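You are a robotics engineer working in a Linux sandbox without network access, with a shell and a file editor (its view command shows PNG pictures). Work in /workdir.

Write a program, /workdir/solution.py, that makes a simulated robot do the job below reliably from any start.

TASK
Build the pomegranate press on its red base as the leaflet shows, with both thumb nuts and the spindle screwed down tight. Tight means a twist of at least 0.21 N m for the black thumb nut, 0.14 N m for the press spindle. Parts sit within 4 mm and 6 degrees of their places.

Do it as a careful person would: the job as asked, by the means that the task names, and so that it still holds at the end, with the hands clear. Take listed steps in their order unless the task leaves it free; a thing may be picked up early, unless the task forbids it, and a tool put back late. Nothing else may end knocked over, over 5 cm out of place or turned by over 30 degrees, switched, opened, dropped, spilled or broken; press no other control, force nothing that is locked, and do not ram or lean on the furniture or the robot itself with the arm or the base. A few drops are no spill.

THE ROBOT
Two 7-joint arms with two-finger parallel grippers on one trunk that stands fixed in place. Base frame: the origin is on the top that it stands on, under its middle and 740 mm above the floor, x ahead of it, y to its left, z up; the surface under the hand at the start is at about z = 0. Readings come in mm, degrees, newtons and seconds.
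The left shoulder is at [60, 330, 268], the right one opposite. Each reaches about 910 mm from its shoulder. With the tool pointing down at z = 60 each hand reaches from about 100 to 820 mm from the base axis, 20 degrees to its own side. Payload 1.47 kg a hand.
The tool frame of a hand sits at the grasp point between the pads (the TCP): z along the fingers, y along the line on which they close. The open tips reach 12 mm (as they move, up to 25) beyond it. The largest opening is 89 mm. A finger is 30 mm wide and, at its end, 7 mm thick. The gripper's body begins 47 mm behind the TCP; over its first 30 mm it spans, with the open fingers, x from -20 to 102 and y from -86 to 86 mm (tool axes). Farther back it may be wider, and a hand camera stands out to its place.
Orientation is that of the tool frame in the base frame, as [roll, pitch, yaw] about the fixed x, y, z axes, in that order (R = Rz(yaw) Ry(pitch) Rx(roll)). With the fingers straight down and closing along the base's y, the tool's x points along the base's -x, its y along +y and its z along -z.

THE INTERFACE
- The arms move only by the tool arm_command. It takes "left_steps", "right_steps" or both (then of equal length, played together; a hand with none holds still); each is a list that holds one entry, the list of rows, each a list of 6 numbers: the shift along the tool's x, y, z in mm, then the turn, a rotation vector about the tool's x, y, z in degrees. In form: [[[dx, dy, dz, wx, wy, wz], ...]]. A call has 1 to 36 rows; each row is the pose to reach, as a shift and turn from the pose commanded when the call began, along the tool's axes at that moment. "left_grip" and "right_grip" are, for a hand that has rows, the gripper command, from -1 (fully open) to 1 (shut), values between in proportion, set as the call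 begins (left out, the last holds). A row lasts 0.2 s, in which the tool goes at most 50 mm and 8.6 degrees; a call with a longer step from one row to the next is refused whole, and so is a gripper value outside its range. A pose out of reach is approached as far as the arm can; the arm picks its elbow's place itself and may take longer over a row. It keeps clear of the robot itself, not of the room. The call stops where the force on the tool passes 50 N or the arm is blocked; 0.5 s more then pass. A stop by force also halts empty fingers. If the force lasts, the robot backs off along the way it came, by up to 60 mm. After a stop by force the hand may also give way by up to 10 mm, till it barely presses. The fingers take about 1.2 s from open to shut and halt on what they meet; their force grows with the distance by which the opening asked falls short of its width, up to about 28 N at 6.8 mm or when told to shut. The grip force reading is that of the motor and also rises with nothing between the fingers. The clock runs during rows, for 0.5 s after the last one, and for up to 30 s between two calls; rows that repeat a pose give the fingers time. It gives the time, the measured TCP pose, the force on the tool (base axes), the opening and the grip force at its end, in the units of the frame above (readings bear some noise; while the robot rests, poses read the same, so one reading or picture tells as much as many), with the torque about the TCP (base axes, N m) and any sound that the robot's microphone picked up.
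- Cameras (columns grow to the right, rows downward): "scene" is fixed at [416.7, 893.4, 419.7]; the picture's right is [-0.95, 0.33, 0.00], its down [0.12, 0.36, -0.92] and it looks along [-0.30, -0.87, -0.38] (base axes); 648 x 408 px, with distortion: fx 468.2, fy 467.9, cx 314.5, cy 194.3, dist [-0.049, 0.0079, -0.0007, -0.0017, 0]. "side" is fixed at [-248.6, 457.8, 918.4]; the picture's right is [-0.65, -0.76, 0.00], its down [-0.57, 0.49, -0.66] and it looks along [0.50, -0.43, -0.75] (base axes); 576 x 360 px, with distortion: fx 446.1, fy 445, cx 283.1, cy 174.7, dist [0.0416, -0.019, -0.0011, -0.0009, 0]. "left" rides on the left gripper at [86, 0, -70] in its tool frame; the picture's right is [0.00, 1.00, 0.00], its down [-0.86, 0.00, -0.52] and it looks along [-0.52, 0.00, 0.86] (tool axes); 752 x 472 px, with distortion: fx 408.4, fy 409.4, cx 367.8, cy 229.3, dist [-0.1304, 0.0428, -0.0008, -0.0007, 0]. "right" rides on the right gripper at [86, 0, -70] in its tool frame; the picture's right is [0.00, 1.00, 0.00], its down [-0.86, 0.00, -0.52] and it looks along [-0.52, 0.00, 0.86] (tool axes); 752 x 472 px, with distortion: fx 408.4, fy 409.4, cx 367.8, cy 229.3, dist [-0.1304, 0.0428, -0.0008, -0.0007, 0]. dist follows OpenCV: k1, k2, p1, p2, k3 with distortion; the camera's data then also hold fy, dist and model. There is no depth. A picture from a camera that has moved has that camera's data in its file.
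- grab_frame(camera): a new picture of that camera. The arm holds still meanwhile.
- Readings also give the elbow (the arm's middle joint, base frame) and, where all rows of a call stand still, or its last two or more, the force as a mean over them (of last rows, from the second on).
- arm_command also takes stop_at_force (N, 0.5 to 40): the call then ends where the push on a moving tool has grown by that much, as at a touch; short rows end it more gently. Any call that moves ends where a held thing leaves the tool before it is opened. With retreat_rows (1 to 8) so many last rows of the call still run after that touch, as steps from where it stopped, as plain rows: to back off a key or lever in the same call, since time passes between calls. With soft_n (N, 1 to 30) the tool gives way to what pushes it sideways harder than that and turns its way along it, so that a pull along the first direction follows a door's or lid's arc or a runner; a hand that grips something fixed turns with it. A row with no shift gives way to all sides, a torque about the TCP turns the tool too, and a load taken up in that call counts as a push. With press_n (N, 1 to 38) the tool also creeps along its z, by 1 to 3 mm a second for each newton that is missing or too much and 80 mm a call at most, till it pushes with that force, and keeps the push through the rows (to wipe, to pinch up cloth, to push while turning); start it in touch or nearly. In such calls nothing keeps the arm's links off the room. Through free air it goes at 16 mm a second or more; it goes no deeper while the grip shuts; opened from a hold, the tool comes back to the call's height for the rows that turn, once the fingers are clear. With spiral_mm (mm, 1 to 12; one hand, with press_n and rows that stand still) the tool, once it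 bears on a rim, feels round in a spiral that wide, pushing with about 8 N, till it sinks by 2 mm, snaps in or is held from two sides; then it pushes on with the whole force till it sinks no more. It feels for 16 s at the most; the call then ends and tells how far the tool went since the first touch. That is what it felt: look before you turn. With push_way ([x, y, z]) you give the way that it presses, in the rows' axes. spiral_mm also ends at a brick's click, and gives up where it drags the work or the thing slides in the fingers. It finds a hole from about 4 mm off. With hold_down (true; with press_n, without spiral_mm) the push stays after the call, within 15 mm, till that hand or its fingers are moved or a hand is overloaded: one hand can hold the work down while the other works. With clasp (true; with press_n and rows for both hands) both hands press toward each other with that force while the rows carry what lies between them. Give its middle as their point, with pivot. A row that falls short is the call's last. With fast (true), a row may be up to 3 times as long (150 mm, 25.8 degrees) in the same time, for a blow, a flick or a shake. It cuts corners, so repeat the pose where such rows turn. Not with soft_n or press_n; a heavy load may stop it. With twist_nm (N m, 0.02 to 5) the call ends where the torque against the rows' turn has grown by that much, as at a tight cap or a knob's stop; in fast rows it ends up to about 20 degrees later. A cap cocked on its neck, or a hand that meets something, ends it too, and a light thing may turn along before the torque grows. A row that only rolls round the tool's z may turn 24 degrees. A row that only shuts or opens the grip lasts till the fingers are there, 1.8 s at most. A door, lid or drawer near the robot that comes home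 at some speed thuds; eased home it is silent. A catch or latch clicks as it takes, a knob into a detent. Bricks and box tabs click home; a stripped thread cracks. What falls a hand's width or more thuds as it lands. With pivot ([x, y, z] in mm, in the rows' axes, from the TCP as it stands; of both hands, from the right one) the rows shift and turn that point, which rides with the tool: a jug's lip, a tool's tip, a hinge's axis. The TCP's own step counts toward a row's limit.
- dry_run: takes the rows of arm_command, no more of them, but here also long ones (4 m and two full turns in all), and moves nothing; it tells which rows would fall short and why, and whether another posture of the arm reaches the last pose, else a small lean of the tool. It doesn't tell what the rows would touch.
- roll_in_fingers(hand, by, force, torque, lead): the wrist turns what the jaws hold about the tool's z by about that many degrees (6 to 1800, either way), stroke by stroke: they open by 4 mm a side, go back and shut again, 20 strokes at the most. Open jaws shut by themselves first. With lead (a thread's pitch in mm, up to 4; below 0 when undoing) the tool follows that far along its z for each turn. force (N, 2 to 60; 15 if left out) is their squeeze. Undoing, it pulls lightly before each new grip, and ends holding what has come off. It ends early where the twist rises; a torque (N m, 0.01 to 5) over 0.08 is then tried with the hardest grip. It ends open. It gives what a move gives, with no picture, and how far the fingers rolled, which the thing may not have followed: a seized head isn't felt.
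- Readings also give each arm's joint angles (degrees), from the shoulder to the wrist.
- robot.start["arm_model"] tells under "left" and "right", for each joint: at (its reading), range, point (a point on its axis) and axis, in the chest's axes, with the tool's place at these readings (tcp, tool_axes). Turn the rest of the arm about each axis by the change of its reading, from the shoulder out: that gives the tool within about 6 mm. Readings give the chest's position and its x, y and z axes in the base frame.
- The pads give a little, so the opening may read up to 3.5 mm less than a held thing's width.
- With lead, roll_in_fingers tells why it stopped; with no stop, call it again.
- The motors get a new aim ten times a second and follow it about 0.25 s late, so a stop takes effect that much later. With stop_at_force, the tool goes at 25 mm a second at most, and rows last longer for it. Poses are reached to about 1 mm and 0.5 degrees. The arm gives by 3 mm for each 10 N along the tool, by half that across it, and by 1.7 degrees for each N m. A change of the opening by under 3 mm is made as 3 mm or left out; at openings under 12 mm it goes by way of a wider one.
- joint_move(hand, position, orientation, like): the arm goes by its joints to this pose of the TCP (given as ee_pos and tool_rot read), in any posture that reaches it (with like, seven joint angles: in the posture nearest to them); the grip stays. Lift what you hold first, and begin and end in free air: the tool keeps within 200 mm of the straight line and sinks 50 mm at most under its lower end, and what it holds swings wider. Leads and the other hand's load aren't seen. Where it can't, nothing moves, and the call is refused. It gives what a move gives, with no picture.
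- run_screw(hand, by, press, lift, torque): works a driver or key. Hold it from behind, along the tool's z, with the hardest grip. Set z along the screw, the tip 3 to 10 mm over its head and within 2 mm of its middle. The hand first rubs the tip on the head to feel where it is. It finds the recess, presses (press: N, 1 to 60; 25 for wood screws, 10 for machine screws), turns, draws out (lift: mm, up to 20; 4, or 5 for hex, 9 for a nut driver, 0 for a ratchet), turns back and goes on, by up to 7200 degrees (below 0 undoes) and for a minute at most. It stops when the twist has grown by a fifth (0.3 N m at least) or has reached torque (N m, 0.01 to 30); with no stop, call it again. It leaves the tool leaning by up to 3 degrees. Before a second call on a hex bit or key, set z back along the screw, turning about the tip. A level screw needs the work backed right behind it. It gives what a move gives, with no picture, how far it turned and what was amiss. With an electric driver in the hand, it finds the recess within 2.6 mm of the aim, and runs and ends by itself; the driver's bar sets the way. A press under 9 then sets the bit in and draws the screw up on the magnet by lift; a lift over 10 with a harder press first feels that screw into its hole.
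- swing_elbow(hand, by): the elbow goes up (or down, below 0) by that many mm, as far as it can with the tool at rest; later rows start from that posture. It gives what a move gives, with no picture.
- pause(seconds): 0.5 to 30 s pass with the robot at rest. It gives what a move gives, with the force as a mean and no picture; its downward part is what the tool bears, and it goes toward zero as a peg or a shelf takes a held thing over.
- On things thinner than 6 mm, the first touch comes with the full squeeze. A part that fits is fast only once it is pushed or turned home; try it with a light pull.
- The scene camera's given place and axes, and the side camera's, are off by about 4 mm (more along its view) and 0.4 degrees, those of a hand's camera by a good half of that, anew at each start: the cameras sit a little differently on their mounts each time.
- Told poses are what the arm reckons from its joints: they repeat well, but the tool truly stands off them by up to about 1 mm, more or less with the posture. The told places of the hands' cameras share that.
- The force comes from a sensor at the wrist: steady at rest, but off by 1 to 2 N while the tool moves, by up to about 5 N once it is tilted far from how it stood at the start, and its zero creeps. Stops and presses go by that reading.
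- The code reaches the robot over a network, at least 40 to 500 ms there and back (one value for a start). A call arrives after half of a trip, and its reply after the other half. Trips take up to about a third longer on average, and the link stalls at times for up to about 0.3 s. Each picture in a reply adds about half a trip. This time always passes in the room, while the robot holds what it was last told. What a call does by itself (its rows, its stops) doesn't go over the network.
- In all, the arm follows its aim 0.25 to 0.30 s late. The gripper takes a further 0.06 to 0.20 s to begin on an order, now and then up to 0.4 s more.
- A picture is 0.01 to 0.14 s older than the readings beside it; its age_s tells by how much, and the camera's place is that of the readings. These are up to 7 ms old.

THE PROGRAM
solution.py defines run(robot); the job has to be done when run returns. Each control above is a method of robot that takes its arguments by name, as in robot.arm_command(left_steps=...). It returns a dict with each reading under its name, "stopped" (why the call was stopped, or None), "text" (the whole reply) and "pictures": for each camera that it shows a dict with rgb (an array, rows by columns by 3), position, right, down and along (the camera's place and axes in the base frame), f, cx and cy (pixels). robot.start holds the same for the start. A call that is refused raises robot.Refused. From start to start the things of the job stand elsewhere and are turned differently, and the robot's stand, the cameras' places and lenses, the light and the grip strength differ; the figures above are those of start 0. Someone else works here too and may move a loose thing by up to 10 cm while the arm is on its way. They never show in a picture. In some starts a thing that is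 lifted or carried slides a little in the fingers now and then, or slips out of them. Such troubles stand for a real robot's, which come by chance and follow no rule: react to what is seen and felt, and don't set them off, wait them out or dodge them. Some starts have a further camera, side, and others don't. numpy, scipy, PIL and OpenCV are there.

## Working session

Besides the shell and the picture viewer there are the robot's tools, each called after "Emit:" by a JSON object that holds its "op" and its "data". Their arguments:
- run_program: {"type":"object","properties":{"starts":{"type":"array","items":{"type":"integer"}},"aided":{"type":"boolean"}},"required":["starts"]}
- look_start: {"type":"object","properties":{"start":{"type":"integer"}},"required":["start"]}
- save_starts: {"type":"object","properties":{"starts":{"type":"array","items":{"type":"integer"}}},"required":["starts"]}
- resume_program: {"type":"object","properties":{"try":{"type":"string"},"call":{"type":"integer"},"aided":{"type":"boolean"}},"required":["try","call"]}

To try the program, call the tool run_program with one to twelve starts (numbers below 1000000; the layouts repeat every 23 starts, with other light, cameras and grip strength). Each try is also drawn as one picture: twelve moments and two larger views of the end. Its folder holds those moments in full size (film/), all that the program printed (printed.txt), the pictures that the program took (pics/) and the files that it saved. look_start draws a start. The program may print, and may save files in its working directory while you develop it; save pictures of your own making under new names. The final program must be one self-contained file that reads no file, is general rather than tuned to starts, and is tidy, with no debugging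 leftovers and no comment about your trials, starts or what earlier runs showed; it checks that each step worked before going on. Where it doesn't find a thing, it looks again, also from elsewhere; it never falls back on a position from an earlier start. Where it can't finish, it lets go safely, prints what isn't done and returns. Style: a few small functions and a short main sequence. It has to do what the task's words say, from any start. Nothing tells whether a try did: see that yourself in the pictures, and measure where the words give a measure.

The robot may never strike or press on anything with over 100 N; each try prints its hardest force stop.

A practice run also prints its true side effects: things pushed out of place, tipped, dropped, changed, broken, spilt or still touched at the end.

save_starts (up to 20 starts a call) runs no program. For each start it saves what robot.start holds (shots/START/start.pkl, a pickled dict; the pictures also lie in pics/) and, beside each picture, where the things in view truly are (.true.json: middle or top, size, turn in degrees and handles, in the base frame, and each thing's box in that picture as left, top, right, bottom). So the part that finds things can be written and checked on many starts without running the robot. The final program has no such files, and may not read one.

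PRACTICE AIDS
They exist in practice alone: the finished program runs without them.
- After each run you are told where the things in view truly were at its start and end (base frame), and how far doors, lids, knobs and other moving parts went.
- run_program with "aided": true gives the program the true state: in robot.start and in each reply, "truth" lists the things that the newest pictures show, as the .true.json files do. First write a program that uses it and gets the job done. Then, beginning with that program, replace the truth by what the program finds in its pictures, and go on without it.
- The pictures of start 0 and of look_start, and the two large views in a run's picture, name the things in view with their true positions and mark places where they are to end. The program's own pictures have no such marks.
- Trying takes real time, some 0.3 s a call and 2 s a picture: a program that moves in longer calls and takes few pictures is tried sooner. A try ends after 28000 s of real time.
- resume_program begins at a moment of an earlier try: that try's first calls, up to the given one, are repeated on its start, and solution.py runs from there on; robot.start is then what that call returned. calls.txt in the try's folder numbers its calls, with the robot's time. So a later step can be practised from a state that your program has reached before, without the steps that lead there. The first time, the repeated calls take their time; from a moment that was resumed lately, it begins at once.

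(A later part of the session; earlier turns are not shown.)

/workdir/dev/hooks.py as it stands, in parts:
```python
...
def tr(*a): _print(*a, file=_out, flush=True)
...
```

Emit:
{"op": "run_program", "data": {"starts": [18,20,0,4,6,8,10,11,13,15,17,22], "aided": true}}

```text
start 18: the program ran to its end; ended at 1089 s after 579 calls; force stops 0; side effects: none; picture: runs/016_start18/film.png
truly, at the start (base frame, mm): red press base middle [270.0, 128.0, 97.0], turned -93.0 degrees; steel juice beaker middle [66.0, -145.0, 26.0], turned 167.0 degrees; black spacer middle [351.0, -200.0, 42.0], turned -174.0 degrees; brass spacer middle [361.0, -305.0, 48.0], turned -174.0 degrees; black spacer middle [356.0, -253.0, 42.0], turned -174.0 degrees; brass spacer middle [366.0, -358.0, 48.0], turned -174.0 degrees; funnel bridge middle [270.0, 370.0, 18.0], turned -2.0 degrees; white drip spout middle [253.0, -229.0, 34.0], turned -174.0 degrees; seed basket middle [127.0, 52.0, 25.0], turned 171.0 degrees; wooden plunger middle [91.0, 180.0, 17.0], turned -167.0 degrees; red crossbar middle [267.0, 285.0, 21.0], turned -2.0 degrees; black thumb nut middle [369.0, 209.0, 9.0], turned 169.0 degrees; black thumb nut middle [367.0, 158.0, 9.0], turned 169.0 degrees; press spindle middle [264.0, -344.0, 46.0], turned -84.0 degrees; leaflet middle [518.0, 105.0, 133.0], turned -88.0 degrees; steel mill crown middle [365.0, 500.0, 25.0], turned 180.0 degrees
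truly, at the end (base frame, mm): red press base middle [270.0, 128.0, 97.0], turned -93.0 degrees; steel juice beaker middle [271.0, 129.0, 46.0], turned 154.0 degrees; black spacer middle [276.0, 206.0, 53.0], turned 45.0 degrees; brass spacer middle [275.0, 206.0, 133.0], turned -159.0 degrees; black spacer middle [265.0, 50.0, 53.0], turned 45.0 degrees; brass spacer middle [266.0, 51.0, 133.0], turned 139.0 degrees; funnel bridge middle [271.0, 128.0, 90.0], turned -93.0 degrees; white drip spout middle [270.0, 128.0, 91.0], turned 162.0 degrees; seed basket middle [270.0, 128.0, 124.0], turned -43.0 degrees; wooden plunger middle [270.0, 128.0, 148.0], turned -158.0 degrees; red crossbar middle [267.0, 285.0, 21.0], turned -2.0 degrees; black thumb nut middle [369.0, 209.0, 9.0], turned 169.0 degrees; black thumb nut middle [367.0, 158.0, 9.0], turned 169.0 degrees; press spindle middle [264.0, -344.0, 46.0], turned -84.0 degrees; rock salt jar middle [270.0, 595.0, 74.0], turned 180.0 degrees; peppercorn jar middle [365.0, 595.0, 74.0], turned 180.0 degrees
juice beaker: in place
black spacer: in place
black spacer: in place
funnel bridge: in place
drip spout: in place
seed basket: in place
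plunger: carrying it was stopped
plunger: in place
brass spacer: in place
brass spacer: in place
crossbar: something is in the way of the hand
crossbar: something is in the way of the hand
crossbar: something is in the way of the hand
crossbar: something is in the way of the hand
crossbar: something is in the way of the hand
Not done: crossbar, thumb nut, thumb nut, spindle

start 20: the program ran to its end; ended at 1239 s after 606 calls; force stops 0; side effects: none; picture: runs/016_start20/film.png
truly, at the start (base frame, mm): red press base middle [232.0, 113.0, 97.0], turned -91.0 degrees; steel juice beaker middle [216.0, -255.0, 26.0], turned 163.0 degrees; black spacer middle [422.0, -210.0, 42.0], turned -178.0 degrees; brass spacer middle [426.0, -315.0, 48.0], turned -178.0 degrees; black spacer middle [424.0, -262.0, 42.0], turned -178.0 degrees; brass spacer middle [428.0, -368.0, 48.0], turned -178.0 degrees; funnel bridge middle [358.0, 416.0, 18.0], turned 2.0 degrees; white drip spout middle [323.0, -233.0, 34.0], turned -178.0 degrees; seed basket middle [104.0, 35.0, 25.0], turned -162.0 degrees; wooden plunger middle [101.0, 184.0, 17.0], turned -150.0 degrees; red crossbar middle [362.0, 331.0, 21.0], turned 2.0 degrees; black thumb nut middle [340.0, 195.0, 9.0], turned 178.0 degrees; black thumb nut middle [348.0, 128.0, 9.0], turned 159.0 degrees; press spindle middle [327.0, -348.0, 46.0], turned -88.0 degrees; steel mill crown middle [365.0, 500.0, 25.0], turned 180.0 degrees; leaflet middle [516.0, 49.0, 133.0], turned -93.0 degrees
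truly, at the end (base frame, mm): red press base middle [232.0, 113.0, 97.0], turned -91.0 degrees; steel juice beaker middle [232.0, 113.0, 46.0], turned -127.0 degrees; black spacer middle [233.0, 191.0, 53.0], turned -130.0 degrees; brass spacer middle [234.0, 191.0, 133.0], turned -172.0 degrees; black spacer middle [231.0, 35.0, 53.0], turned 42.0 degrees; brass spacer middle [231.0, 35.0, 133.0], turned 132.0 degrees; funnel bridge middle [233.0, 113.0, 90.0], turned -91.0 degrees; white drip spout middle [233.0, 113.0, 91.0], turned 152.0 degrees; seed basket middle [232.0, 112.0, 124.0], turned 117.0 degrees; wooden plunger middle [233.0, 111.0, 148.0], turned -90.0 degrees; red crossbar middle [358.0, 332.0, 21.0], turned 2.0 degrees; black thumb nut middle [340.0, 195.0, 9.0], turned 178.0 degrees; black thumb nut middle [348.0, 128.0, 9.0], turned 159.0 degrees; press spindle middle [327.0, -348.0, 46.0], turned -88.0 degrees; rock salt jar middle [270.0, 595.0, 74.0], turned 180.0 degrees; steel mill crown middle [270.0, 500.0, 25.0], turned 180.0 degrees
juice beaker: in place
black spacer: in place
black spacer: in place
funnel bridge: in place
drip spout: in place
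seed basket: in place
plunger: in place
brass spacer: in place
brass spacer: in place
crossbar: the base is not where it was
crossbar: the base is not where it was
crossbar: the base is not where it was
crossbar: the base is not where it was
crossbar: the base is not where it was
Not done: crossbar, thumb nut, thumb nut, spindle

start 0: the program ran to its end; ended at 2208 s after 1308 calls; force stops 0; side effects: none; picture: runs/016_start0/film.png
truly, at the start (base frame, mm): red press base middle [236.0, 93.0, 97.0], turned -89.0 degrees; steel juice beaker middle [129.0, -240.0, 26.0], turned -178.0 degrees; black spacer middle [403.0, -221.0, 42.0], turned 173.0 degrees; brass spacer middle [390.0, -326.0, 48.0], turned 173.0 degrees; black spacer middle [396.0, -274.0, 42.0], turned 173.0 degrees; brass spacer middle [383.0, -379.0, 48.0], turned 173.0 degrees; funnel bridge middle [242.0, 378.0, 18.0], turned 21.0 degrees; white drip spout middle [301.0, -229.0, 34.0], turned 173.0 degrees; seed basket middle [125.0, 38.0, 25.0], turned -168.0 degrees; wooden plunger middle [118.0, 176.0, 17.0], turned -153.0 degrees; red crossbar middle [273.0, 298.0, 21.0], turned 21.0 degrees; black thumb nut middle [362.0, 210.0, 9.0], turned 151.0 degrees; black thumb nut middle [361.0, 15.0, 9.0], turned 180.0 degrees; press spindle middle [287.0, -343.0, 46.0], turned -97.0 degrees; leaflet middle [519.0, 84.0, 133.0], turned -87.0 degrees; bar rest middle [257.0, 340.0, 7.0], turned 21.0 degrees
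truly, at the end (base frame, mm): red press base middle [236.0, 93.0, 97.0], turned -89.0 degrees; steel juice beaker middle [238.0, 93.0, 46.0], turned -86.0 degrees; black spacer middle [235.0, 170.0, 53.0], turned 34.0 degrees; brass spacer middle [235.0, 171.0, 133.0], turned -172.0 degrees; black spacer middle [238.0, 14.0, 53.0], turned 45.0 degrees; brass spacer middle [237.0, 15.0, 133.0], turned 124.0 degrees; funnel bridge middle [236.0, 92.0, 90.0], turned -89.0 degrees; white drip spout middle [238.0, 92.0, 91.0], turned -96.0 degrees; seed basket middle [238.0, 91.0, 124.0], turned -117.0 degrees; wooden plunger middle [239.0, 91.0, 148.0], turned -92.0 degrees; red crossbar middle [236.0, 92.0, 179.0], turned 91.0 degrees; black thumb nut middle [235.0, 171.0, 195.0], turned 42.0 degrees; black thumb nut middle [237.0, 15.0, 195.0], turned 33.0 degrees; press spindle middle [283.0, -342.0, 46.0], turned -97.0 degrees; rock salt jar middle [270.0, 595.0, 74.0], turned 180.0 degrees; peppercorn jar middle [365.0, 595.0, 74.0], turned 180.0 degrees
juice beaker: in place
black spacer: in place
black spacer: in place
funnel bridge: in place
drip spout: in place
seed basket: in place
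plunger: in place
brass spacer: in place
brass spacer: in place
crossbar: in place
thumb nut: in place
thumb nut: in place
spindle: it does not go into its place
spindle: it does not go into its place
spindle: it does not go into its place
spindle: it does not go into its place
spindle: it does not go into its place
Not done: spindle

start 4: the program ran to its end; ended at 1256 s after 618 calls; force stops 0; side effects: none; picture: runs/016_start4/film.png
truly, at the start (base frame, mm): red press base middle [242.0, 111.0, 97.0], turned -86.0 degrees; steel juice beaker middle [101.0, -116.0, 26.0], turned -165.0 degrees; black spacer middle [384.0, -210.0, 42.0], turned -173.0 degrees; brass spacer middle [396.0, -316.0, 48.0], turned -173.0 degrees; black spacer middle [390.0, -263.0, 42.0], turned -173.0 degrees; brass spacer middle [403.0, -368.0, 48.0], turned -173.0 degrees; funnel bridge middle [248.0, 393.0, 18.0], turned -1.0 degrees; white drip spout middle [287.0, -242.0, 34.0], turned -173.0 degrees; seed basket middle [99.0, 27.0, 25.0], turned -164.0 degrees; wooden plunger middle [97.0, 124.0, 17.0], turned 151.0 degrees; red crossbar middle [246.0, 308.0, 21.0], turned -1.0 degrees; black thumb nut middle [369.0, 215.0, 9.0], turned -167.0 degrees; black thumb nut middle [374.0, 65.0, 9.0], turned 153.0 degrees; press spindle middle [301.0, -356.0, 46.0], turned -83.0 degrees; leaflet middle [529.0, 89.0, 133.0], turned -90.0 degrees; steel mill crown middle [365.0, 500.0, 25.0], turned 180.0 degrees
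truly, at the end (base frame, mm): red press base middle [242.0, 111.0, 97.0], turned -86.0 degrees; steel juice beaker middle [242.0, 111.0, 46.0], turned 139.0 degrees; black spacer middle [236.0, 188.0, 53.0], turned 51.0 degrees; brass spacer middle [235.0, 188.0, 133.0], turned -169.0 degrees; black spacer middle [248.0, 32.0, 53.0], turned 51.0 degrees; brass spacer middle [247.0, 33.0, 133.0], turned 147.0 degrees; funnel bridge middle [242.0, 111.0, 90.0], turned -86.0 degrees; white drip spout middle [243.0, 110.0, 91.0], turned -119.0 degrees; seed basket middle [243.0, 110.0, 124.0], turned -43.0 degrees; wooden plunger middle [243.0, 110.0, 148.0], turned -74.0 degrees; red crossbar middle [245.0, 309.0, 21.0], turned -1.0 degrees; black thumb nut middle [369.0, 215.0, 9.0], turned -167.0 degrees; black thumb nut middle [374.0, 65.0, 9.0], turned 153.0 degrees; press spindle middle [301.0, -356.0, 46.0], turned -83.0 degrees; rock salt jar middle [270.0, 595.0, 74.0], turned 180.0 degrees; peppercorn jar middle [365.0, 595.0, 74.0], turned 180.0 degrees
juice beaker: in place
black spacer: in place
black spacer: in place
funnel bridge: in place
drip spout: in place
seed basket: in place
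plunger: in place
brass spacer: in place
brass spacer: in place
crossbar: the base is not where it was
crossbar: the base is not where it was
crossbar: the base is not where it was
crossbar: the base is not where it was
crossbar: the base is not where it was
Not done: crossbar, thumb nut, thumb nut, spindle

start 6: the program ran to its end; ended at 1674 s after 786 calls; force stops 0; side effects: none; picture: runs/016_start6/film.png
truly, at the start (base frame, mm): red press base middle [256.0, 89.0, 97.0], turned -94.0 degrees; steel juice beaker middle [65.0, -158.0, 26.0], turned 141.0 degrees; black spacer middle [364.0, -203.0, 42.0], turned 176.0 degrees; brass spacer middle [357.0, -309.0, 48.0], turned 176.0 degrees; black spacer middle [360.0, -256.0, 42.0], turned 176.0 degrees; brass spacer middle [353.0, -361.0, 48.0], turned 176.0 degrees; funnel bridge middle [219.0, 395.0, 18.0], turned 17.0 degrees; white drip spout middle [263.0, -216.0, 34.0], turned 176.0 degrees; seed basket middle [145.0, -7.0, 25.0], turned 173.0 degrees; wooden plunger middle [89.0, 106.0, 17.0], turned 169.0 degrees; red crossbar middle [244.0, 313.0, 21.0], turned 17.0 degrees; black thumb nut middle [360.0, 225.0, 9.0], turned -147.0 degrees; black thumb nut middle [380.0, 71.0, 9.0], turned 169.0 degrees; press spindle middle [255.0, -331.0, 46.0], turned -94.0 degrees; leaflet middle [518.0, 135.0, 133.0], turned -90.0 degrees; press parts board middle [299.0, -279.0, 20.0], turned -94.0 degrees
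truly, at the end (base frame, mm): red press base middle [256.0, 89.0, 97.0], turned -94.0 degrees; steel juice beaker middle [256.0, 89.0, 46.0], turned 167.0 degrees; black spacer middle [261.0, 167.0, 53.0], turned 43.0 degrees; brass spacer middle [261.0, 167.0, 133.0], turned 174.0 degrees; black spacer middle [251.0, 12.0, 53.0], turned 43.0 degrees; brass spacer middle [250.0, 11.0, 133.0], turned 123.0 degrees; funnel bridge middle [256.0, 88.0, 90.0], turned -94.0 degrees; white drip spout middle [257.0, 89.0, 91.0], turned -137.0 degrees; seed basket middle [256.0, 90.0, 124.0], turned -130.0 degrees; wooden plunger middle [257.0, 89.0, 148.0], turned -55.0 degrees; red crossbar middle [244.0, 314.0, 21.0], turned 17.0 degrees; black thumb nut middle [360.0, 225.0, 9.0], turned -147.0 degrees; black thumb nut middle [380.0, 71.0, 9.0], turned 169.0 degrees; press spindle middle [255.0, -331.0, 46.0], turned -94.0 degrees; rock salt jar middle [270.0, 595.0, 74.0], turned 180.0 degrees; peppercorn jar middle [365.0, 595.0, 74.0], turned 180.0 degrees
juice beaker: in place
black spacer: in place
black spacer: in place
funnel bridge: it has tipped in the fingers
funnel bridge: it has tipped in the fingers
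funnel bridge: in place
drip spout: in place
seed basket: in place
plunger: in place
brass spacer: in place
brass spacer: in place
crossbar: it does not go into its place
crossbar: the base is not where it was
crossbar: it does not go into its place
crossbar: the base is not where it was
crossbar: the base is not where it was
Not done: crossbar, thumb nut, thumb nut, spindle

start 8: the program ran to its end; ended at 1703 s after 1113 calls; force stops 0; side effects: none; picture: runs/016_start8/film.png
truly, at the start (base frame, mm): red press base middle [240.0, 94.0, 97.0], turned -97.0 degrees; steel juice beaker middle [109.0, -200.0, 26.0], turned -159.0 degrees; black spacer middle [384.0, -208.0, 42.0], turned -173.0 degrees; brass spacer middle [397.0, -313.0, 48.0], turned -173.0 degrees; black spacer middle [391.0, -261.0, 42.0], turned -173.0 degrees; brass spacer middle [404.0, -366.0, 48.0], turned -173.0 degrees; funnel bridge middle [328.0, 359.0, 18.0], turned -6.0 degrees; white drip spout middle [288.0, -240.0, 34.0], turned -173.0 degrees; seed basket middle [101.0, 48.0, 25.0], turned 175.0 degrees; wooden plunger middle [102.0, 155.0, 17.0], turned 167.0 degrees; red crossbar middle [319.0, 274.0, 21.0], turned -6.0 degrees; black thumb nut middle [354.0, 199.0, 9.0], turned 158.0 degrees; black thumb nut middle [344.0, 128.0, 9.0], turned -168.0 degrees; press spindle middle [302.0, -355.0, 46.0], turned -83.0 degrees; leaflet middle [524.0, 50.0, 133.0], turned -90.0 degrees; bar rest middle [324.0, 319.0, 7.0], turned -6.0 degrees
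truly, at the end (base frame, mm): red press base middle [240.0, 94.0, 97.0], turned -97.0 degrees; steel juice beaker middle [240.0, 95.0, 46.0], turned -76.0 degrees; black spacer middle [250.0, 171.0, 53.0], turned 31.0 degrees; brass spacer middle [250.0, 171.0, 133.0], turned -177.0 degrees; black spacer middle [231.0, 16.0, 53.0], turned 41.0 degrees; brass spacer middle [231.0, 16.0, 133.0], turned 136.0 degrees; funnel bridge middle [240.0, 94.0, 90.0], turned -97.0 degrees; white drip spout middle [241.0, 95.0, 91.0], turned -123.0 degrees; seed basket middle [241.0, 96.0, 124.0], turned 59.0 degrees; wooden plunger middle [242.0, 95.0, 148.0], turned -50.0 degrees; red crossbar middle [241.0, 94.0, 179.0], turned 83.0 degrees; black thumb nut middle [249.0, 172.0, 195.0], turned -178.0 degrees; black thumb nut middle [343.0, 128.0, 9.0], turned -145.0 degrees; press spindle middle [302.0, -355.0, 46.0], turned -83.0 degrees; rock salt jar middle [270.0, 595.0, 74.0], turned 180.0 degrees; peppercorn jar middle [365.0, 595.0, 74.0], turned 180.0 degrees
juice beaker: in place
black spacer: in place
black spacer: in place
funnel bridge: in place
drip spout: in place
seed basket: in place
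plunger: in place
brass spacer: in place
brass spacer: in place
crossbar: in place
thumb nut: it does not sit in its place
thumb nut: it does not go into its place
thumb nut: it does not go into its place
thumb nut: it does not go into its place
thumb nut: it does not go into its place
Not done: thumb nut, thumb nut, spindle

start 10: the program ran to its end; ended at 1381 s after 792 calls; force stops 0; side effects: none; picture: runs/016_start10/film.png
truly, at the start (base frame, mm): red press base middle [375.0, 130.0, 97.0], turned -90.0 degrees; steel juice beaker middle [146.0, -74.0, 26.0], turned -156.0 degrees; black spacer middle [484.0, -221.0, 42.0], turned 176.0 degrees; brass spacer middle [477.0, -327.0, 48.0], turned 176.0 degrees; black spacer middle [481.0, -274.0, 42.0], turned 176.0 degrees; brass spacer middle [474.0, -380.0, 48.0], turned 176.0 degrees; funnel bridge middle [393.0, 411.0, 18.0], turned -1.0 degrees; white drip spout middle [383.0, -235.0, 34.0], turned 176.0 degrees; seed basket middle [202.0, 58.0, 25.0], turned 176.0 degrees; wooden plunger middle [199.0, 187.0, 17.0], turned 142.0 degrees; red crossbar middle [392.0, 326.0, 21.0], turned -1.0 degrees; black thumb nut middle [475.0, 206.0, 9.0], turned -166.0 degrees; black thumb nut middle [481.0, 105.0, 9.0], turned -168.0 degrees; press spindle middle [376.0, -350.0, 46.0], turned -94.0 degrees; leaflet middle [614.0, 88.0, 133.0], turned -90.0 degrees; bar rest middle [393.0, 371.0, 7.0], turned -1.0 degrees
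truly, at the end (base frame, mm): red press base middle [375.0, 130.0, 97.0], turned -90.0 degrees; steel juice beaker middle [374.0, 130.0, 46.0], turned -126.0 degrees; black spacer middle [375.0, 208.0, 53.0], turned 7.0 degrees; brass spacer middle [375.0, 208.0, 133.0], turned -172.0 degrees; black spacer middle [375.0, 53.0, 53.0], turned 48.0 degrees; brass spacer middle [375.0, 52.0, 133.0], turned 127.0 degrees; funnel bridge middle [375.0, 130.0, 90.0], turned -90.0 degrees; white drip spout middle [375.0, 129.0, 91.0], turned -123.0 degrees; seed basket middle [376.0, 129.0, 124.0], turned -74.0 degrees; wooden plunger middle [376.0, 128.0, 148.0], turned 92.0 degrees; red crossbar middle [375.0, 129.0, 179.0], turned -90.0 degrees; black thumb nut middle [375.0, 208.0, 195.0], turned -43.0 degrees; black thumb nut middle [375.0, 52.0, 195.0], turned -146.0 degrees; press spindle middle [376.0, -350.0, 46.0], turned -94.0 degrees; rock salt jar middle [370.0, 595.0, 74.0], turned 180.0 degrees; press parts board middle [419.0, -297.0, 20.0], turned -94.0 degrees
juice beaker: in place
black spacer: in place
black spacer: in place
funnel bridge: in place
drip spout: in place
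seed basket: in place
plunger: in place
brass spacer: in place
brass spacer: in place
crossbar: in place
thumb nut: in place
thumb nut: it does not go into its place
thumb nut: it does not sit in its place
thumb nut: it is not in sight
thumb nut: it is not in sight
thumb nut: it is not in sight
Not done: thumb nut, spindle

start 11: the program ran to its end; ended at 2086 s after 1309 calls; force stops 0; side effects: none; picture: runs/016_start11/film.png
truly, at the start (base frame, mm): red press base middle [267.0, 111.0, 97.0], turned -89.0 degrees; steel juice beaker middle [29.0, -147.0, 26.0], turned -167.0 degrees; black spacer middle [412.0, -225.0, 42.0], turned 174.0 degrees; brass spacer middle [400.0, -331.0, 48.0], turned 174.0 degrees; black spacer middle [406.0, -278.0, 42.0], turned 174.0 degrees; brass spacer middle [394.0, -383.0, 48.0], turned 174.0 degrees; funnel bridge middle [308.0, 378.0, 18.0], turned 3.0 degrees; white drip spout middle [310.0, -234.0, 34.0], turned 174.0 degrees; seed basket middle [219.0, -51.0, 25.0], turned -147.0 degrees; wooden plunger middle [145.0, 131.0, 17.0], turned -166.0 degrees; red crossbar middle [313.0, 293.0, 21.0], turned 3.0 degrees; black thumb nut middle [378.0, 221.0, 9.0], turned -154.0 degrees; black thumb nut middle [381.0, 55.0, 9.0], turned 153.0 degrees; press spindle middle [298.0, -349.0, 46.0], turned -96.0 degrees; leaflet middle [524.0, 66.0, 133.0], turned -89.0 degrees; bar rest middle [311.0, 338.0, 7.0], turned 3.0 degrees
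truly, at the end (base frame, mm): red press base middle [267.0, 111.0, 97.0], turned -89.0 degrees; steel juice beaker middle [268.0, 111.0, 46.0], turned 14.0 degrees; black spacer middle [265.0, 190.0, 53.0], turned 65.0 degrees; brass spacer middle [266.0, 189.0, 133.0], turned -172.0 degrees; black spacer middle [269.0, 33.0, 53.0], turned 48.0 degrees; brass spacer middle [268.0, 34.0, 133.0], turned 125.0 degrees; funnel bridge middle [267.0, 112.0, 90.0], turned -89.0 degrees; white drip spout middle [268.0, 113.0, 91.0], turned -35.0 degrees; seed basket middle [269.0, 113.0, 124.0], turned 54.0 degrees; wooden plunger middle [269.0, 113.0, 148.0], turned 164.0 degrees; red crossbar middle [268.0, 111.0, 179.0], turned -89.0 degrees; black thumb nut middle [266.0, 189.0, 195.0], turned -45.0 degrees; black thumb nut middle [269.0, 33.0, 195.0], turned -4.0 degrees; press spindle middle [295.0, -348.0, 46.0], turned -87.0 degrees; rock salt jar middle [270.0, 595.0, 74.0], turned 180.0 degrees; peppercorn jar middle [365.0, 595.0, 74.0], turned 180.0 degrees
juice beaker: in place
black spacer: in place
black spacer: in place
funnel bridge: in place
drip spout: in place
seed basket: in place
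plunger: in place
brass spacer: in place
brass spacer: in place
crossbar: in place
thumb nut: in place
thumb nut: in place
spindle: it does not go into its place
spindle: it does not go into its place
spindle: it does not go into its place
spindle: it does not go into its place
spindle: it does not go into its place
Not done: spindle

start 13: the program ran to its end; ended at 1537 s after 890 calls; force stops 0; side effects: none; picture: runs/016_start13/film.png
truly, at the start (base frame, mm): red press base middle [253.0, 86.0, 97.0], turned -91.0 degrees; steel juice beaker middle [62.0, -222.0, 26.0], turned -154.0 degrees; black spacer middle [360.0, -207.0, 42.0], turned 179.0 degrees; brass spacer middle [359.0, -313.0, 48.0], turned 179.0 degrees; black spacer middle [360.0, -260.0, 42.0], turned 179.0 degrees; brass spacer middle [359.0, -366.0, 48.0], turned 179.0 degrees; funnel bridge middle [326.0, 374.0, 18.0], turned 0.0 degrees; white drip spout middle [260.0, -226.0, 34.0], turned 179.0 degrees; seed basket middle [116.0, 0.0, 25.0], turned -162.0 degrees; wooden plunger middle [164.0, 248.0, 17.0], turned 161.0 degrees; red crossbar middle [326.0, 289.0, 21.0], turned 0.0 degrees; black thumb nut middle [362.0, 201.0, 9.0], turned -175.0 degrees; black thumb nut middle [399.0, 149.0, 9.0], turned -162.0 degrees; press spindle middle [259.0, -341.0, 46.0], turned -91.0 degrees; leaflet middle [532.0, 45.0, 133.0], turned -90.0 degrees; steel mill crown middle [365.0, 500.0, 25.0], turned 180.0 degrees
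truly, at the end (base frame, mm): red press base middle [254.0, 86.0, 97.0], turned -91.0 degrees; steel juice beaker middle [254.0, 86.0, 46.0], turned -55.0 degrees; black spacer middle [254.0, 165.0, 53.0], turned 48.0 degrees; brass spacer middle [255.0, 164.0, 133.0], turned -172.0 degrees; black spacer middle [252.0, 8.0, 53.0], turned 40.0 degrees; brass spacer middle [252.0, 8.0, 133.0], turned 129.0 degrees; funnel bridge middle [254.0, 86.0, 90.0], turned -91.0 degrees; white drip spout middle [255.0, 86.0, 91.0], turned 159.0 degrees; seed basket middle [255.0, 86.0, 124.0], turned -22.0 degrees; wooden plunger middle [255.0, 86.0, 148.0], turned -119.0 degrees; red crossbar middle [254.0, 86.0, 179.0], turned 89.0 degrees; black thumb nut middle [255.0, 164.0, 195.0], turned -98.0 degrees; black thumb nut middle [253.0, 8.0, 195.0], turned -173.0 degrees; press spindle middle [254.0, 86.0, 193.0], turned 109.0 degrees; rock salt jar middle [270.0, 595.0, 74.0], turned 180.0 degrees; peppercorn jar middle [365.0, 595.0, 74.0], turned 180.0 degrees
juice beaker: in place
black spacer: in place
black spacer: in place
funnel bridge: in place
drip spout: in place
seed basket: in place
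plunger: in place
brass spacer: in place
brass spacer: in place
crossbar: in place
thumb nut: in place
thumb nut: it does not go into its place
thumb nut: in place
spindle: in place
The press is built.

start 15: the program ran to its end; ended at 933 s after 446 calls; force stops 3, the hardest at 54 N; side effects: none; picture: runs/016_start15/film.png
truly, at the start (base frame, mm): red press base middle [254.0, 115.0, 97.0], turned -81.0 degrees; steel juice beaker middle [173.0, -119.0, 26.0], turned -164.0 degrees; black spacer middle [365.0, -197.0, 42.0], turned -178.0 degrees; brass spacer middle [370.0, -303.0, 48.0], turned -178.0 degrees; black spacer middle [368.0, -250.0, 42.0], turned -178.0 degrees; brass spacer middle [372.0, -356.0, 48.0], turned -178.0 degrees; funnel bridge middle [377.0, 392.0, 18.0], turned -2.0 degrees; white drip spout middle [266.0, -221.0, 34.0], turned -178.0 degrees; seed basket middle [125.0, -9.0, 25.0], turned 165.0 degrees; wooden plunger middle [105.0, 187.0, 17.0], turned 158.0 degrees; red crossbar middle [375.0, 307.0, 21.0], turned -2.0 degrees; black thumb nut middle [384.0, 190.0, 9.0], turned 176.0 degrees; black thumb nut middle [379.0, 67.0, 9.0], turned 173.0 degrees; press spindle middle [271.0, -336.0, 46.0], turned -88.0 degrees; leaflet middle [526.0, 8.0, 133.0], turned -89.0 degrees; bar rest middle [376.0, 352.0, 7.0], turned -2.0 degrees
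truly, at the end (base frame, mm): red press base middle [254.0, 115.0, 97.0], turned -81.0 degrees; steel juice beaker middle [254.0, 114.0, 46.0], turned -84.0 degrees; black spacer middle [241.0, 192.0, 53.0], turned 57.0 degrees; brass spacer middle [242.0, 192.0, 133.0], turned -162.0 degrees; black spacer middle [267.0, 38.0, 53.0], turned 57.0 degrees; brass spacer middle [266.0, 38.0, 133.0], turned 151.0 degrees; funnel bridge middle [254.0, 115.0, 90.0], turned -81.0 degrees; white drip spout middle [254.0, 116.0, 91.0], turned -118.0 degrees; seed basket middle [254.0, 116.0, 124.0], turned 124.0 degrees; wooden plunger middle [254.0, 116.0, 148.0], turned -103.0 degrees; red crossbar middle [376.0, 308.0, 21.0], turned -2.0 degrees; black thumb nut middle [384.0, 190.0, 9.0], turned 176.0 degrees; black thumb nut middle [379.0, 67.0, 9.0], turned 173.0 degrees; press spindle middle [271.0, -336.0, 46.0], turned -88.0 degrees; rock salt jar middle [270.0, 595.0, 74.0], turned 180.0 degrees; peppercorn jar middle [365.0, 595.0, 74.0], turned 180.0 degrees
juice beaker: in place
black spacer: in place
black spacer: in place
funnel bridge: in place
drip spout: in place
seed basket: in place
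plunger: in place
brass spacer: in place
brass spacer: in place
crossbar: the base is not where it was
crossbar: the right arm did not get where it was sent
crossbar: the right arm did not get where it was sent
crossbar: the right arm did not get where it was sent
crossbar: the base is not where it was
Not done: crossbar, thumb nut, thumb nut, spindle

start 17: the program ran to its end; ended at 2237 s after 1432 calls; force stops 0; side effects: none; picture: runs/016_start17/film.png
truly, at the start (base frame, mm): red press base middle [248.0, 135.0, 97.0], turned -100.0 degrees; steel juice beaker middle [217.0, -101.0, 26.0], turned -166.0 degrees; black spacer middle [381.0, -217.0, 42.0], turned -178.0 degrees; brass spacer middle [385.0, -323.0, 48.0], turned -178.0 degrees; black spacer middle [383.0, -270.0, 42.0], turned -178.0 degrees; brass spacer middle [387.0, -376.0, 48.0], turned -178.0 degrees; funnel bridge middle [238.0, 404.0, 18.0], turned 6.0 degrees; white drip spout middle [282.0, -241.0, 34.0], turned -178.0 degrees; seed basket middle [121.0, -6.0, 25.0], turned -150.0 degrees; wooden plunger middle [104.0, 114.0, 17.0], turned -167.0 degrees; red crossbar middle [246.0, 319.0, 21.0], turned 6.0 degrees; black thumb nut middle [370.0, 191.0, 9.0], turned -168.0 degrees; black thumb nut middle [364.0, 42.0, 9.0], turned -170.0 degrees; press spindle middle [286.0, -356.0, 46.0], turned -88.0 degrees; leaflet middle [521.0, 48.0, 133.0], turned -87.0 degrees; bar rest middle [242.0, 364.0, 7.0], turned 6.0 degrees
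truly, at the end (base frame, mm): red press base middle [248.0, 135.0, 97.0], turned -101.0 degrees; steel juice beaker middle [250.0, 134.0, 46.0], turned -106.0 degrees; black spacer middle [262.0, 212.0, 53.0], turned 72.0 degrees; brass spacer middle [263.0, 211.0, 133.0], turned 177.0 degrees; black spacer middle [234.0, 58.0, 53.0], turned 73.0 degrees; brass spacer middle [234.0, 58.0, 133.0], turned 122.0 degrees; funnel bridge middle [249.0, 135.0, 90.0], turned -101.0 degrees; white drip spout middle [250.0, 135.0, 91.0], turned 131.0 degrees; seed basket middle [250.0, 135.0, 124.0], turned -80.0 degrees; wooden plunger middle [251.0, 135.0, 148.0], turned 123.0 degrees; red crossbar middle [249.0, 134.0, 179.0], turned -101.0 degrees; black thumb nut middle [263.0, 212.0, 195.0], turned -48.0 degrees; black thumb nut middle [234.0, 58.0, 195.0], turned 162.0 degrees; press spindle middle [283.0, -355.0, 46.0], turned -87.0 degrees; rock salt jar middle [270.0, 595.0, 74.0], turned -180.0 degrees; peppercorn jar middle [365.0, 595.0, 74.0], turned -180.0 degrees
juice beaker: in place
black spacer: in place
black spacer: in place
funnel bridge: in place
drip spout: in place
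seed basket: in place
plunger: in place
brass spacer: in place
brass spacer: in place
crossbar: in place
thumb nut: in place
thumb nut: it does not go into its place
thumb nut: in place
spindle: it does not go into its place
spindle: it does not go into its place
spindle: it does not go into its place
spindle: it does not go into its place
spindle: it does not go into its place
Not done: spindle

start 22: the program ran to its end; ended at 1106 s after 519 calls; force stops 0; side effects: none; picture: runs/016_start22/film.png
truly, at the start (base frame, mm): red press base middle [234.0, 139.0, 97.0], turned -87.0 degrees; steel juice beaker middle [77.0, -197.0, 26.0], turned -149.0 degrees; black spacer middle [358.0, -170.0, 42.0], turned 179.0 degrees; brass spacer middle [356.0, -276.0, 48.0], turned 179.0 degrees; black spacer middle [357.0, -223.0, 42.0], turned 179.0 degrees; brass spacer middle [355.0, -329.0, 48.0], turned 179.0 degrees; funnel bridge middle [304.0, 415.0, 18.0], turned 0.0 degrees; white drip spout middle [257.0, -188.0, 34.0], turned 179.0 degrees; seed basket middle [213.0, -41.0, 25.0], turned -165.0 degrees; wooden plunger middle [112.0, 57.0, 17.0], turned -171.0 degrees; red crossbar middle [304.0, 330.0, 21.0], turned 0.0 degrees; black thumb nut middle [335.0, 42.0, 9.0], turned -171.0 degrees; black thumb nut middle [379.0, 130.0, 9.0], turned 179.0 degrees; press spindle middle [255.0, -303.0, 46.0], turned -91.0 degrees; leaflet middle [509.0, 58.0, 133.0], turned -91.0 degrees; steel mill crown middle [365.0, 500.0, 25.0], turned 180.0 degrees
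truly, at the end (base frame, mm): red press base middle [234.0, 139.0, 97.0], turned -87.0 degrees; steel juice beaker middle [234.0, 139.0, 46.0], turned 73.0 degrees; black spacer middle [230.0, 218.0, 53.0], turned 51.0 degrees; brass spacer middle [356.0, -276.0, 48.0], turned -172.0 degrees; black spacer middle [238.0, 61.0, 53.0], turned 43.0 degrees; brass spacer middle [354.0, -329.0, 48.0], turned 179.0 degrees; funnel bridge middle [235.0, 139.0, 90.0], turned -87.0 degrees; white drip spout middle [234.0, 138.0, 91.0], turned -88.0 degrees; seed basket middle [234.0, 139.0, 124.0], turned -32.0 degrees; wooden plunger middle [234.0, 140.0, 148.0], turned 82.0 degrees; red crossbar middle [304.0, 330.0, 21.0], turned 0.0 degrees; black thumb nut middle [335.0, 42.0, 9.0], turned -171.0 degrees; black thumb nut middle [379.0, 130.0, 9.0], turned 179.0 degrees; press spindle middle [255.0, -303.0, 46.0], turned -91.0 degrees; rock salt jar middle [270.0, 595.0, 74.0], turned 180.0 degrees; peppercorn jar middle [365.0, 595.0, 74.0], turned 180.0 degrees
juice beaker: in place
black spacer: in place
black spacer: in place
funnel bridge: in place
drip spout: in place
seed basket: in place
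plunger: in place
brass spacer: carrying it was stopped
brass spacer: carrying it was stopped
brass spacer: carrying it was stopped
brass spacer: carrying it was stopped
brass spacer: carrying it was stopped
Not done: brass spacer, brass spacer, crossbar, thumb nut, thumb nut, spindle
```

```bash
cd /workdir; cat > dev/tr.sh <<'E'
#!/bin/bash
# usage: tr.sh run 'trouble text' before [after] [nth]
T=/workdir/runs/$1/trace.txt; n=$(grep -n "$2" $T | sed -n ${5:-1}p | cut -d: -f1)
sed -n "$((n-$3)),$((n+${4:-0}))p" $T | grep -v "^  look" | sed 's/ M \[[^]]*\]//; s/stopped in row \([0-9]*\) ([a-z]* hand): the force on the tool changed.*/TOUCH\1/; s/  */ /g' | cut -c1-${W:-200}
E
chmod +x dev/tr.sh; for d in runs/016*; do echo $d $(grep "#####" $d/trace.txt | tail -1 | awk '{print $NF}') $(tail -1 $d/trace.txt); done; echo; echo 18; dev/tr.sh 016_start18 "carrying it was" 6; dev/tr.sh 016_start18 "in the way of the hand" 7; echo 22; dev/tr.sh 016_start22 "carrying it was" 8; echo 15;  dev/tr.sh 016_start15 "base is not where" 8;  dev/tr.sh 016_start15 "did not get" 12
```

```text
runs/016_start0 2993 cpu 250.739823927
runs/016_start10 1941 cpu 174.937447086
runs/016_start11 2789 cpu 256.33164933999996
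runs/016_start13 2278 cpu 162.023198614
runs/016_start15 1274 cpu 139.96757753
runs/016_start17 2978 cpu 274.94655105699997
runs/016_start18 1456 cpu 217.494313056
runs/016_start20 1578 cpu 210.126641075
runs/016_start22 1626 cpu 206.062450845
runs/016_start4 1759 cpu 208.94831630000002
runs/016_start6 2023 cpu 296.213334733
runs/016_start8 2318 cpu 216.211813142

18
 lift<run t=527.0 l [ 91.9 176.4 81.9] 109.9 w 24.0 F [0.3, -0.1, -0.2] [74, -41, 3, 175, 4, 61, 3] 
 lift<run t=528.5 l [ 91.8 176.8 111.6] 109.9 w 24.0 F [0.4, -0.1, -0.2] [74, -46, 3, 172, 4, 69, 3] 
 lift<run t=530.1 l [ 91.4 176. 277.6] 109.9 w 24.0 F [0.2, -0.2, 0.1] [73, -52, 2, 147, 2, 100, 4] 
 fit measure<lift plunger q=0.25 [ 89.8 179.4 228.3] yaw 179.9 tilt 0.2 moved [-0.3 -0.3 -1.8] [ 0.1 -0.2 0. ] true-> [ 0.2 0.6 -6.3] tilt 2 yaw -175.0
 swing<carry t=534.2 l [181.4 129.5 277.6] 68.2 w 0.0 F [0.1, -0.1, 0.5] [82, -40, -9, 142, -15, 91, -35] stopped in row 6 (left hand): the held thing left the tool; the commanded pose is now the meas
##### plunger: carrying it was stopped 814
 jump use<inspect t=789.0 r [ 399.9 -520.3 329.7] 60.0 w 88.4 F [0.4, -0.1, 0.2] [-28, -17, -1, 118, 0, 80, 91] 
 jump inspect<run t=792.1 l [270.2 128.4 299.7] -3.5 w 88.8 F [0.2, -0.3, 0.3] [40, -32, 0, 133, 5, 85, -144] 
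 fit check_press<inspect base q=0.85 [270.9 128.7 -0. ] yaw -93.4 tilt 0.0 moved [ 0.4 0.1 -0. ] [ 0. 0. -0.1] true-> [-0.9 -0.7 1.5] tilt 0 yaw -93.0
 jump take<run t=797.4 l [272.1 284.1 275.2] 178.2 w 88.8 F [0.1, -0.4, 0.5] [9, -36, 0, 139, 2, 95, 7] 
 grip<take t=798.9 l [272.2 283.9 275.2] 178.2 w 52.0 F [0.2, -0.4, 0.4] [9, -36, 0, 139, 2, 95, 7] 
 take<run t=806.0 l [272.7 283.7 122.5] 178.3 w 52.0 F [0.9, 0.1, 0.8] [9, -27, 1, 159, 3, 66, 6] TOUCH6
##### crossbar: something is in the way of the hand 1142
22
 grip<take t=556.8 r [ 356.3 -276. 90.3] 120.2 w 15.7 F [0.1, -0.5, -1.1] [8, -19, 2, 161, 1, 37, 69] 
 lift<run t=558.3 r [ 355.9 -276. 125.4] 120.2 w 15.7 F [0.7, -0.4, -1.9] [10, -25, 0, 159, 0, 46, 70] 
 lift<run t=559.5 r [ 356. -276.2 155.4] 120.2 w 15.7 F [0.9, -0.4, -1.9] [10, -29, 0, 156, 0, 52, 70] 
 lift<run t=561.2 r [ 355.5 -276.7 310.9] 120.2 w 15.7 F [0.7, -0.6, -1.9] [9, -35, 1, 135, 0, 80, 70] 
 fit measure<lift brass spacer q=0.83 [ 355.9 -276.4 229.9] yaw -179.8 tilt 0.2 moved [0.1 0.1 0.1] [-0.1 0.1 0. ] true-> [ 0.2 -0.4 -0.9] tilt 0 yaw 179.0
['right hand out of reach, approached as far as the arm can: row 26 (row 26: the arm would meet the other arm; short by 8.0 mm and 2.0 degrees)']
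 swing<carry t=569.6 r [255.7 196.1 310.8] -37.4 w 15.7 F [0.7, -0.4, -1.8] [53, 18, 20, 82, -6, 82, -69] OUT OF REACH
##### brass spacer: carrying it was stopped 975
15
 lift<run t=737.0 r [352.6 289.6 255. ] -1.7 w 28.0 F [0.1, -0.4, -1.9] [69, 41, 2, 56, -19, 77, -104] 
 fit measure<lift crossbar q=0.89 [357.5 289.2 231.2] yaw -1.8 tilt 0.0 moved [ 0.2 -0. 0.4] [ 0. 0. -0.1] true-> [-0.5 -0.2 0.8] tilt 0 yaw -2.0
 swing<carry t=750.4 r [254.3 111.4 255.4] 99.2 w 28.0 F [-0.2, -0.1, -1.5] [38, -9, 23, 126, 19, 50, 131] 
 swing<carry t=751.3 r [254.1 110.7 255. ] 99.3 w 28.0 F [0.2, 0.0, -1.6] [38, -9, 23, 126, 19, 50, 131] 
 fit measure<carry crossbar q=0.85 [253.4 115. 231.4] yaw 99.2 tilt 0.2 moved [ 0.1 -0.4 0. ] [0. 0.1 0. ] true-> [ 0.6 -0. 0.6] tilt 0 yaw 99.0
 fit carry<run base q=0.00 [254. 115.1 -0. ] yaw -80.6 tilt 0.0 moved [0. 0. 0.] [ 0. 0. -0.] true-> [ 0. -0.1 1.5] tilt 0 yaw -81.0
##### crossbar: the base is not where it was 1068
 fit carry<run base q=0.00 [254. 115.1 -0. ] yaw -80.6 tilt 0.0 moved [0. 0. 0.] [ 0. 0. -0.] true-> [ 0. -0.1 1.5] tilt 0 yaw -81.0
##### crossbar: the base is not where it was 1068
 put_back<fit_part t=754.6 r [254.1 110.7 255. ] 99.3 w 28.0 F [0.0, -0.1, -1.5] [38, -9, 23, 126, 19, 50, 131] 
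 swing<put_back t=766.7 r [371.2 307.1 255.1] -1.8 w 28.0 F [-0.2, 0.2, -2.0] [69, 52, 1, 38, -18, 84, -107] 
 swing<put_back t=767.6 r [371.1 307. 254.8] -1.8 w 28.0 F [0.3, -0.3, -1.9] [69, 52, 2, 39, -18, 84, -107] 
 put_back<fit_part t=774.8 r [371.7 307.6 97.6] -1.8 w 28.0 F [0.5, -0.4, -1.9] [68, 52, 2, 63, -21, 60, -100] 
 put_back<fit_part t=778.0 r [371.6 308.1 36.8] -1.8 w 28.0 F [0.4, -0.3, 1.5] [67, 58, 2, 64, -23, 54, -97] 
 grip<release t=779.1 r [371.2 307.5 34.9] -1.8 w 37.4 F [0.5, -0.3, -0.1] [67, 58, 2, 64, -23, 54, -97] 
 release<put_back t=780.3 r [371.9 307.2 65.2] -1.8 w 37.4 F [0.5, 0.3, -0.9] [67, 55, 2, 64, -22, 57, -98] 
['right hand out of reach, approached as far as the arm can: row 7 (row 7: the arm is stretched; short by 11.0 mm and 0.0 degrees)']
 release<put_back t=782.5 r [370.9 307.2 280. ] -1.4 w 37.4 F [0.6, -0.2, 0.5] [70, 60, 0, 21, -17, 93, -110] OUT OF REACH
 grip<release t=784.3 r [370.4 306.6 279.2] -1.5 w 88.9 F [-0.1, -0.1, -0.1] [70, 60, 0, 21, -17, 94, -110] 
##### crossbar: the right arm did not get where it was sent 1104
```

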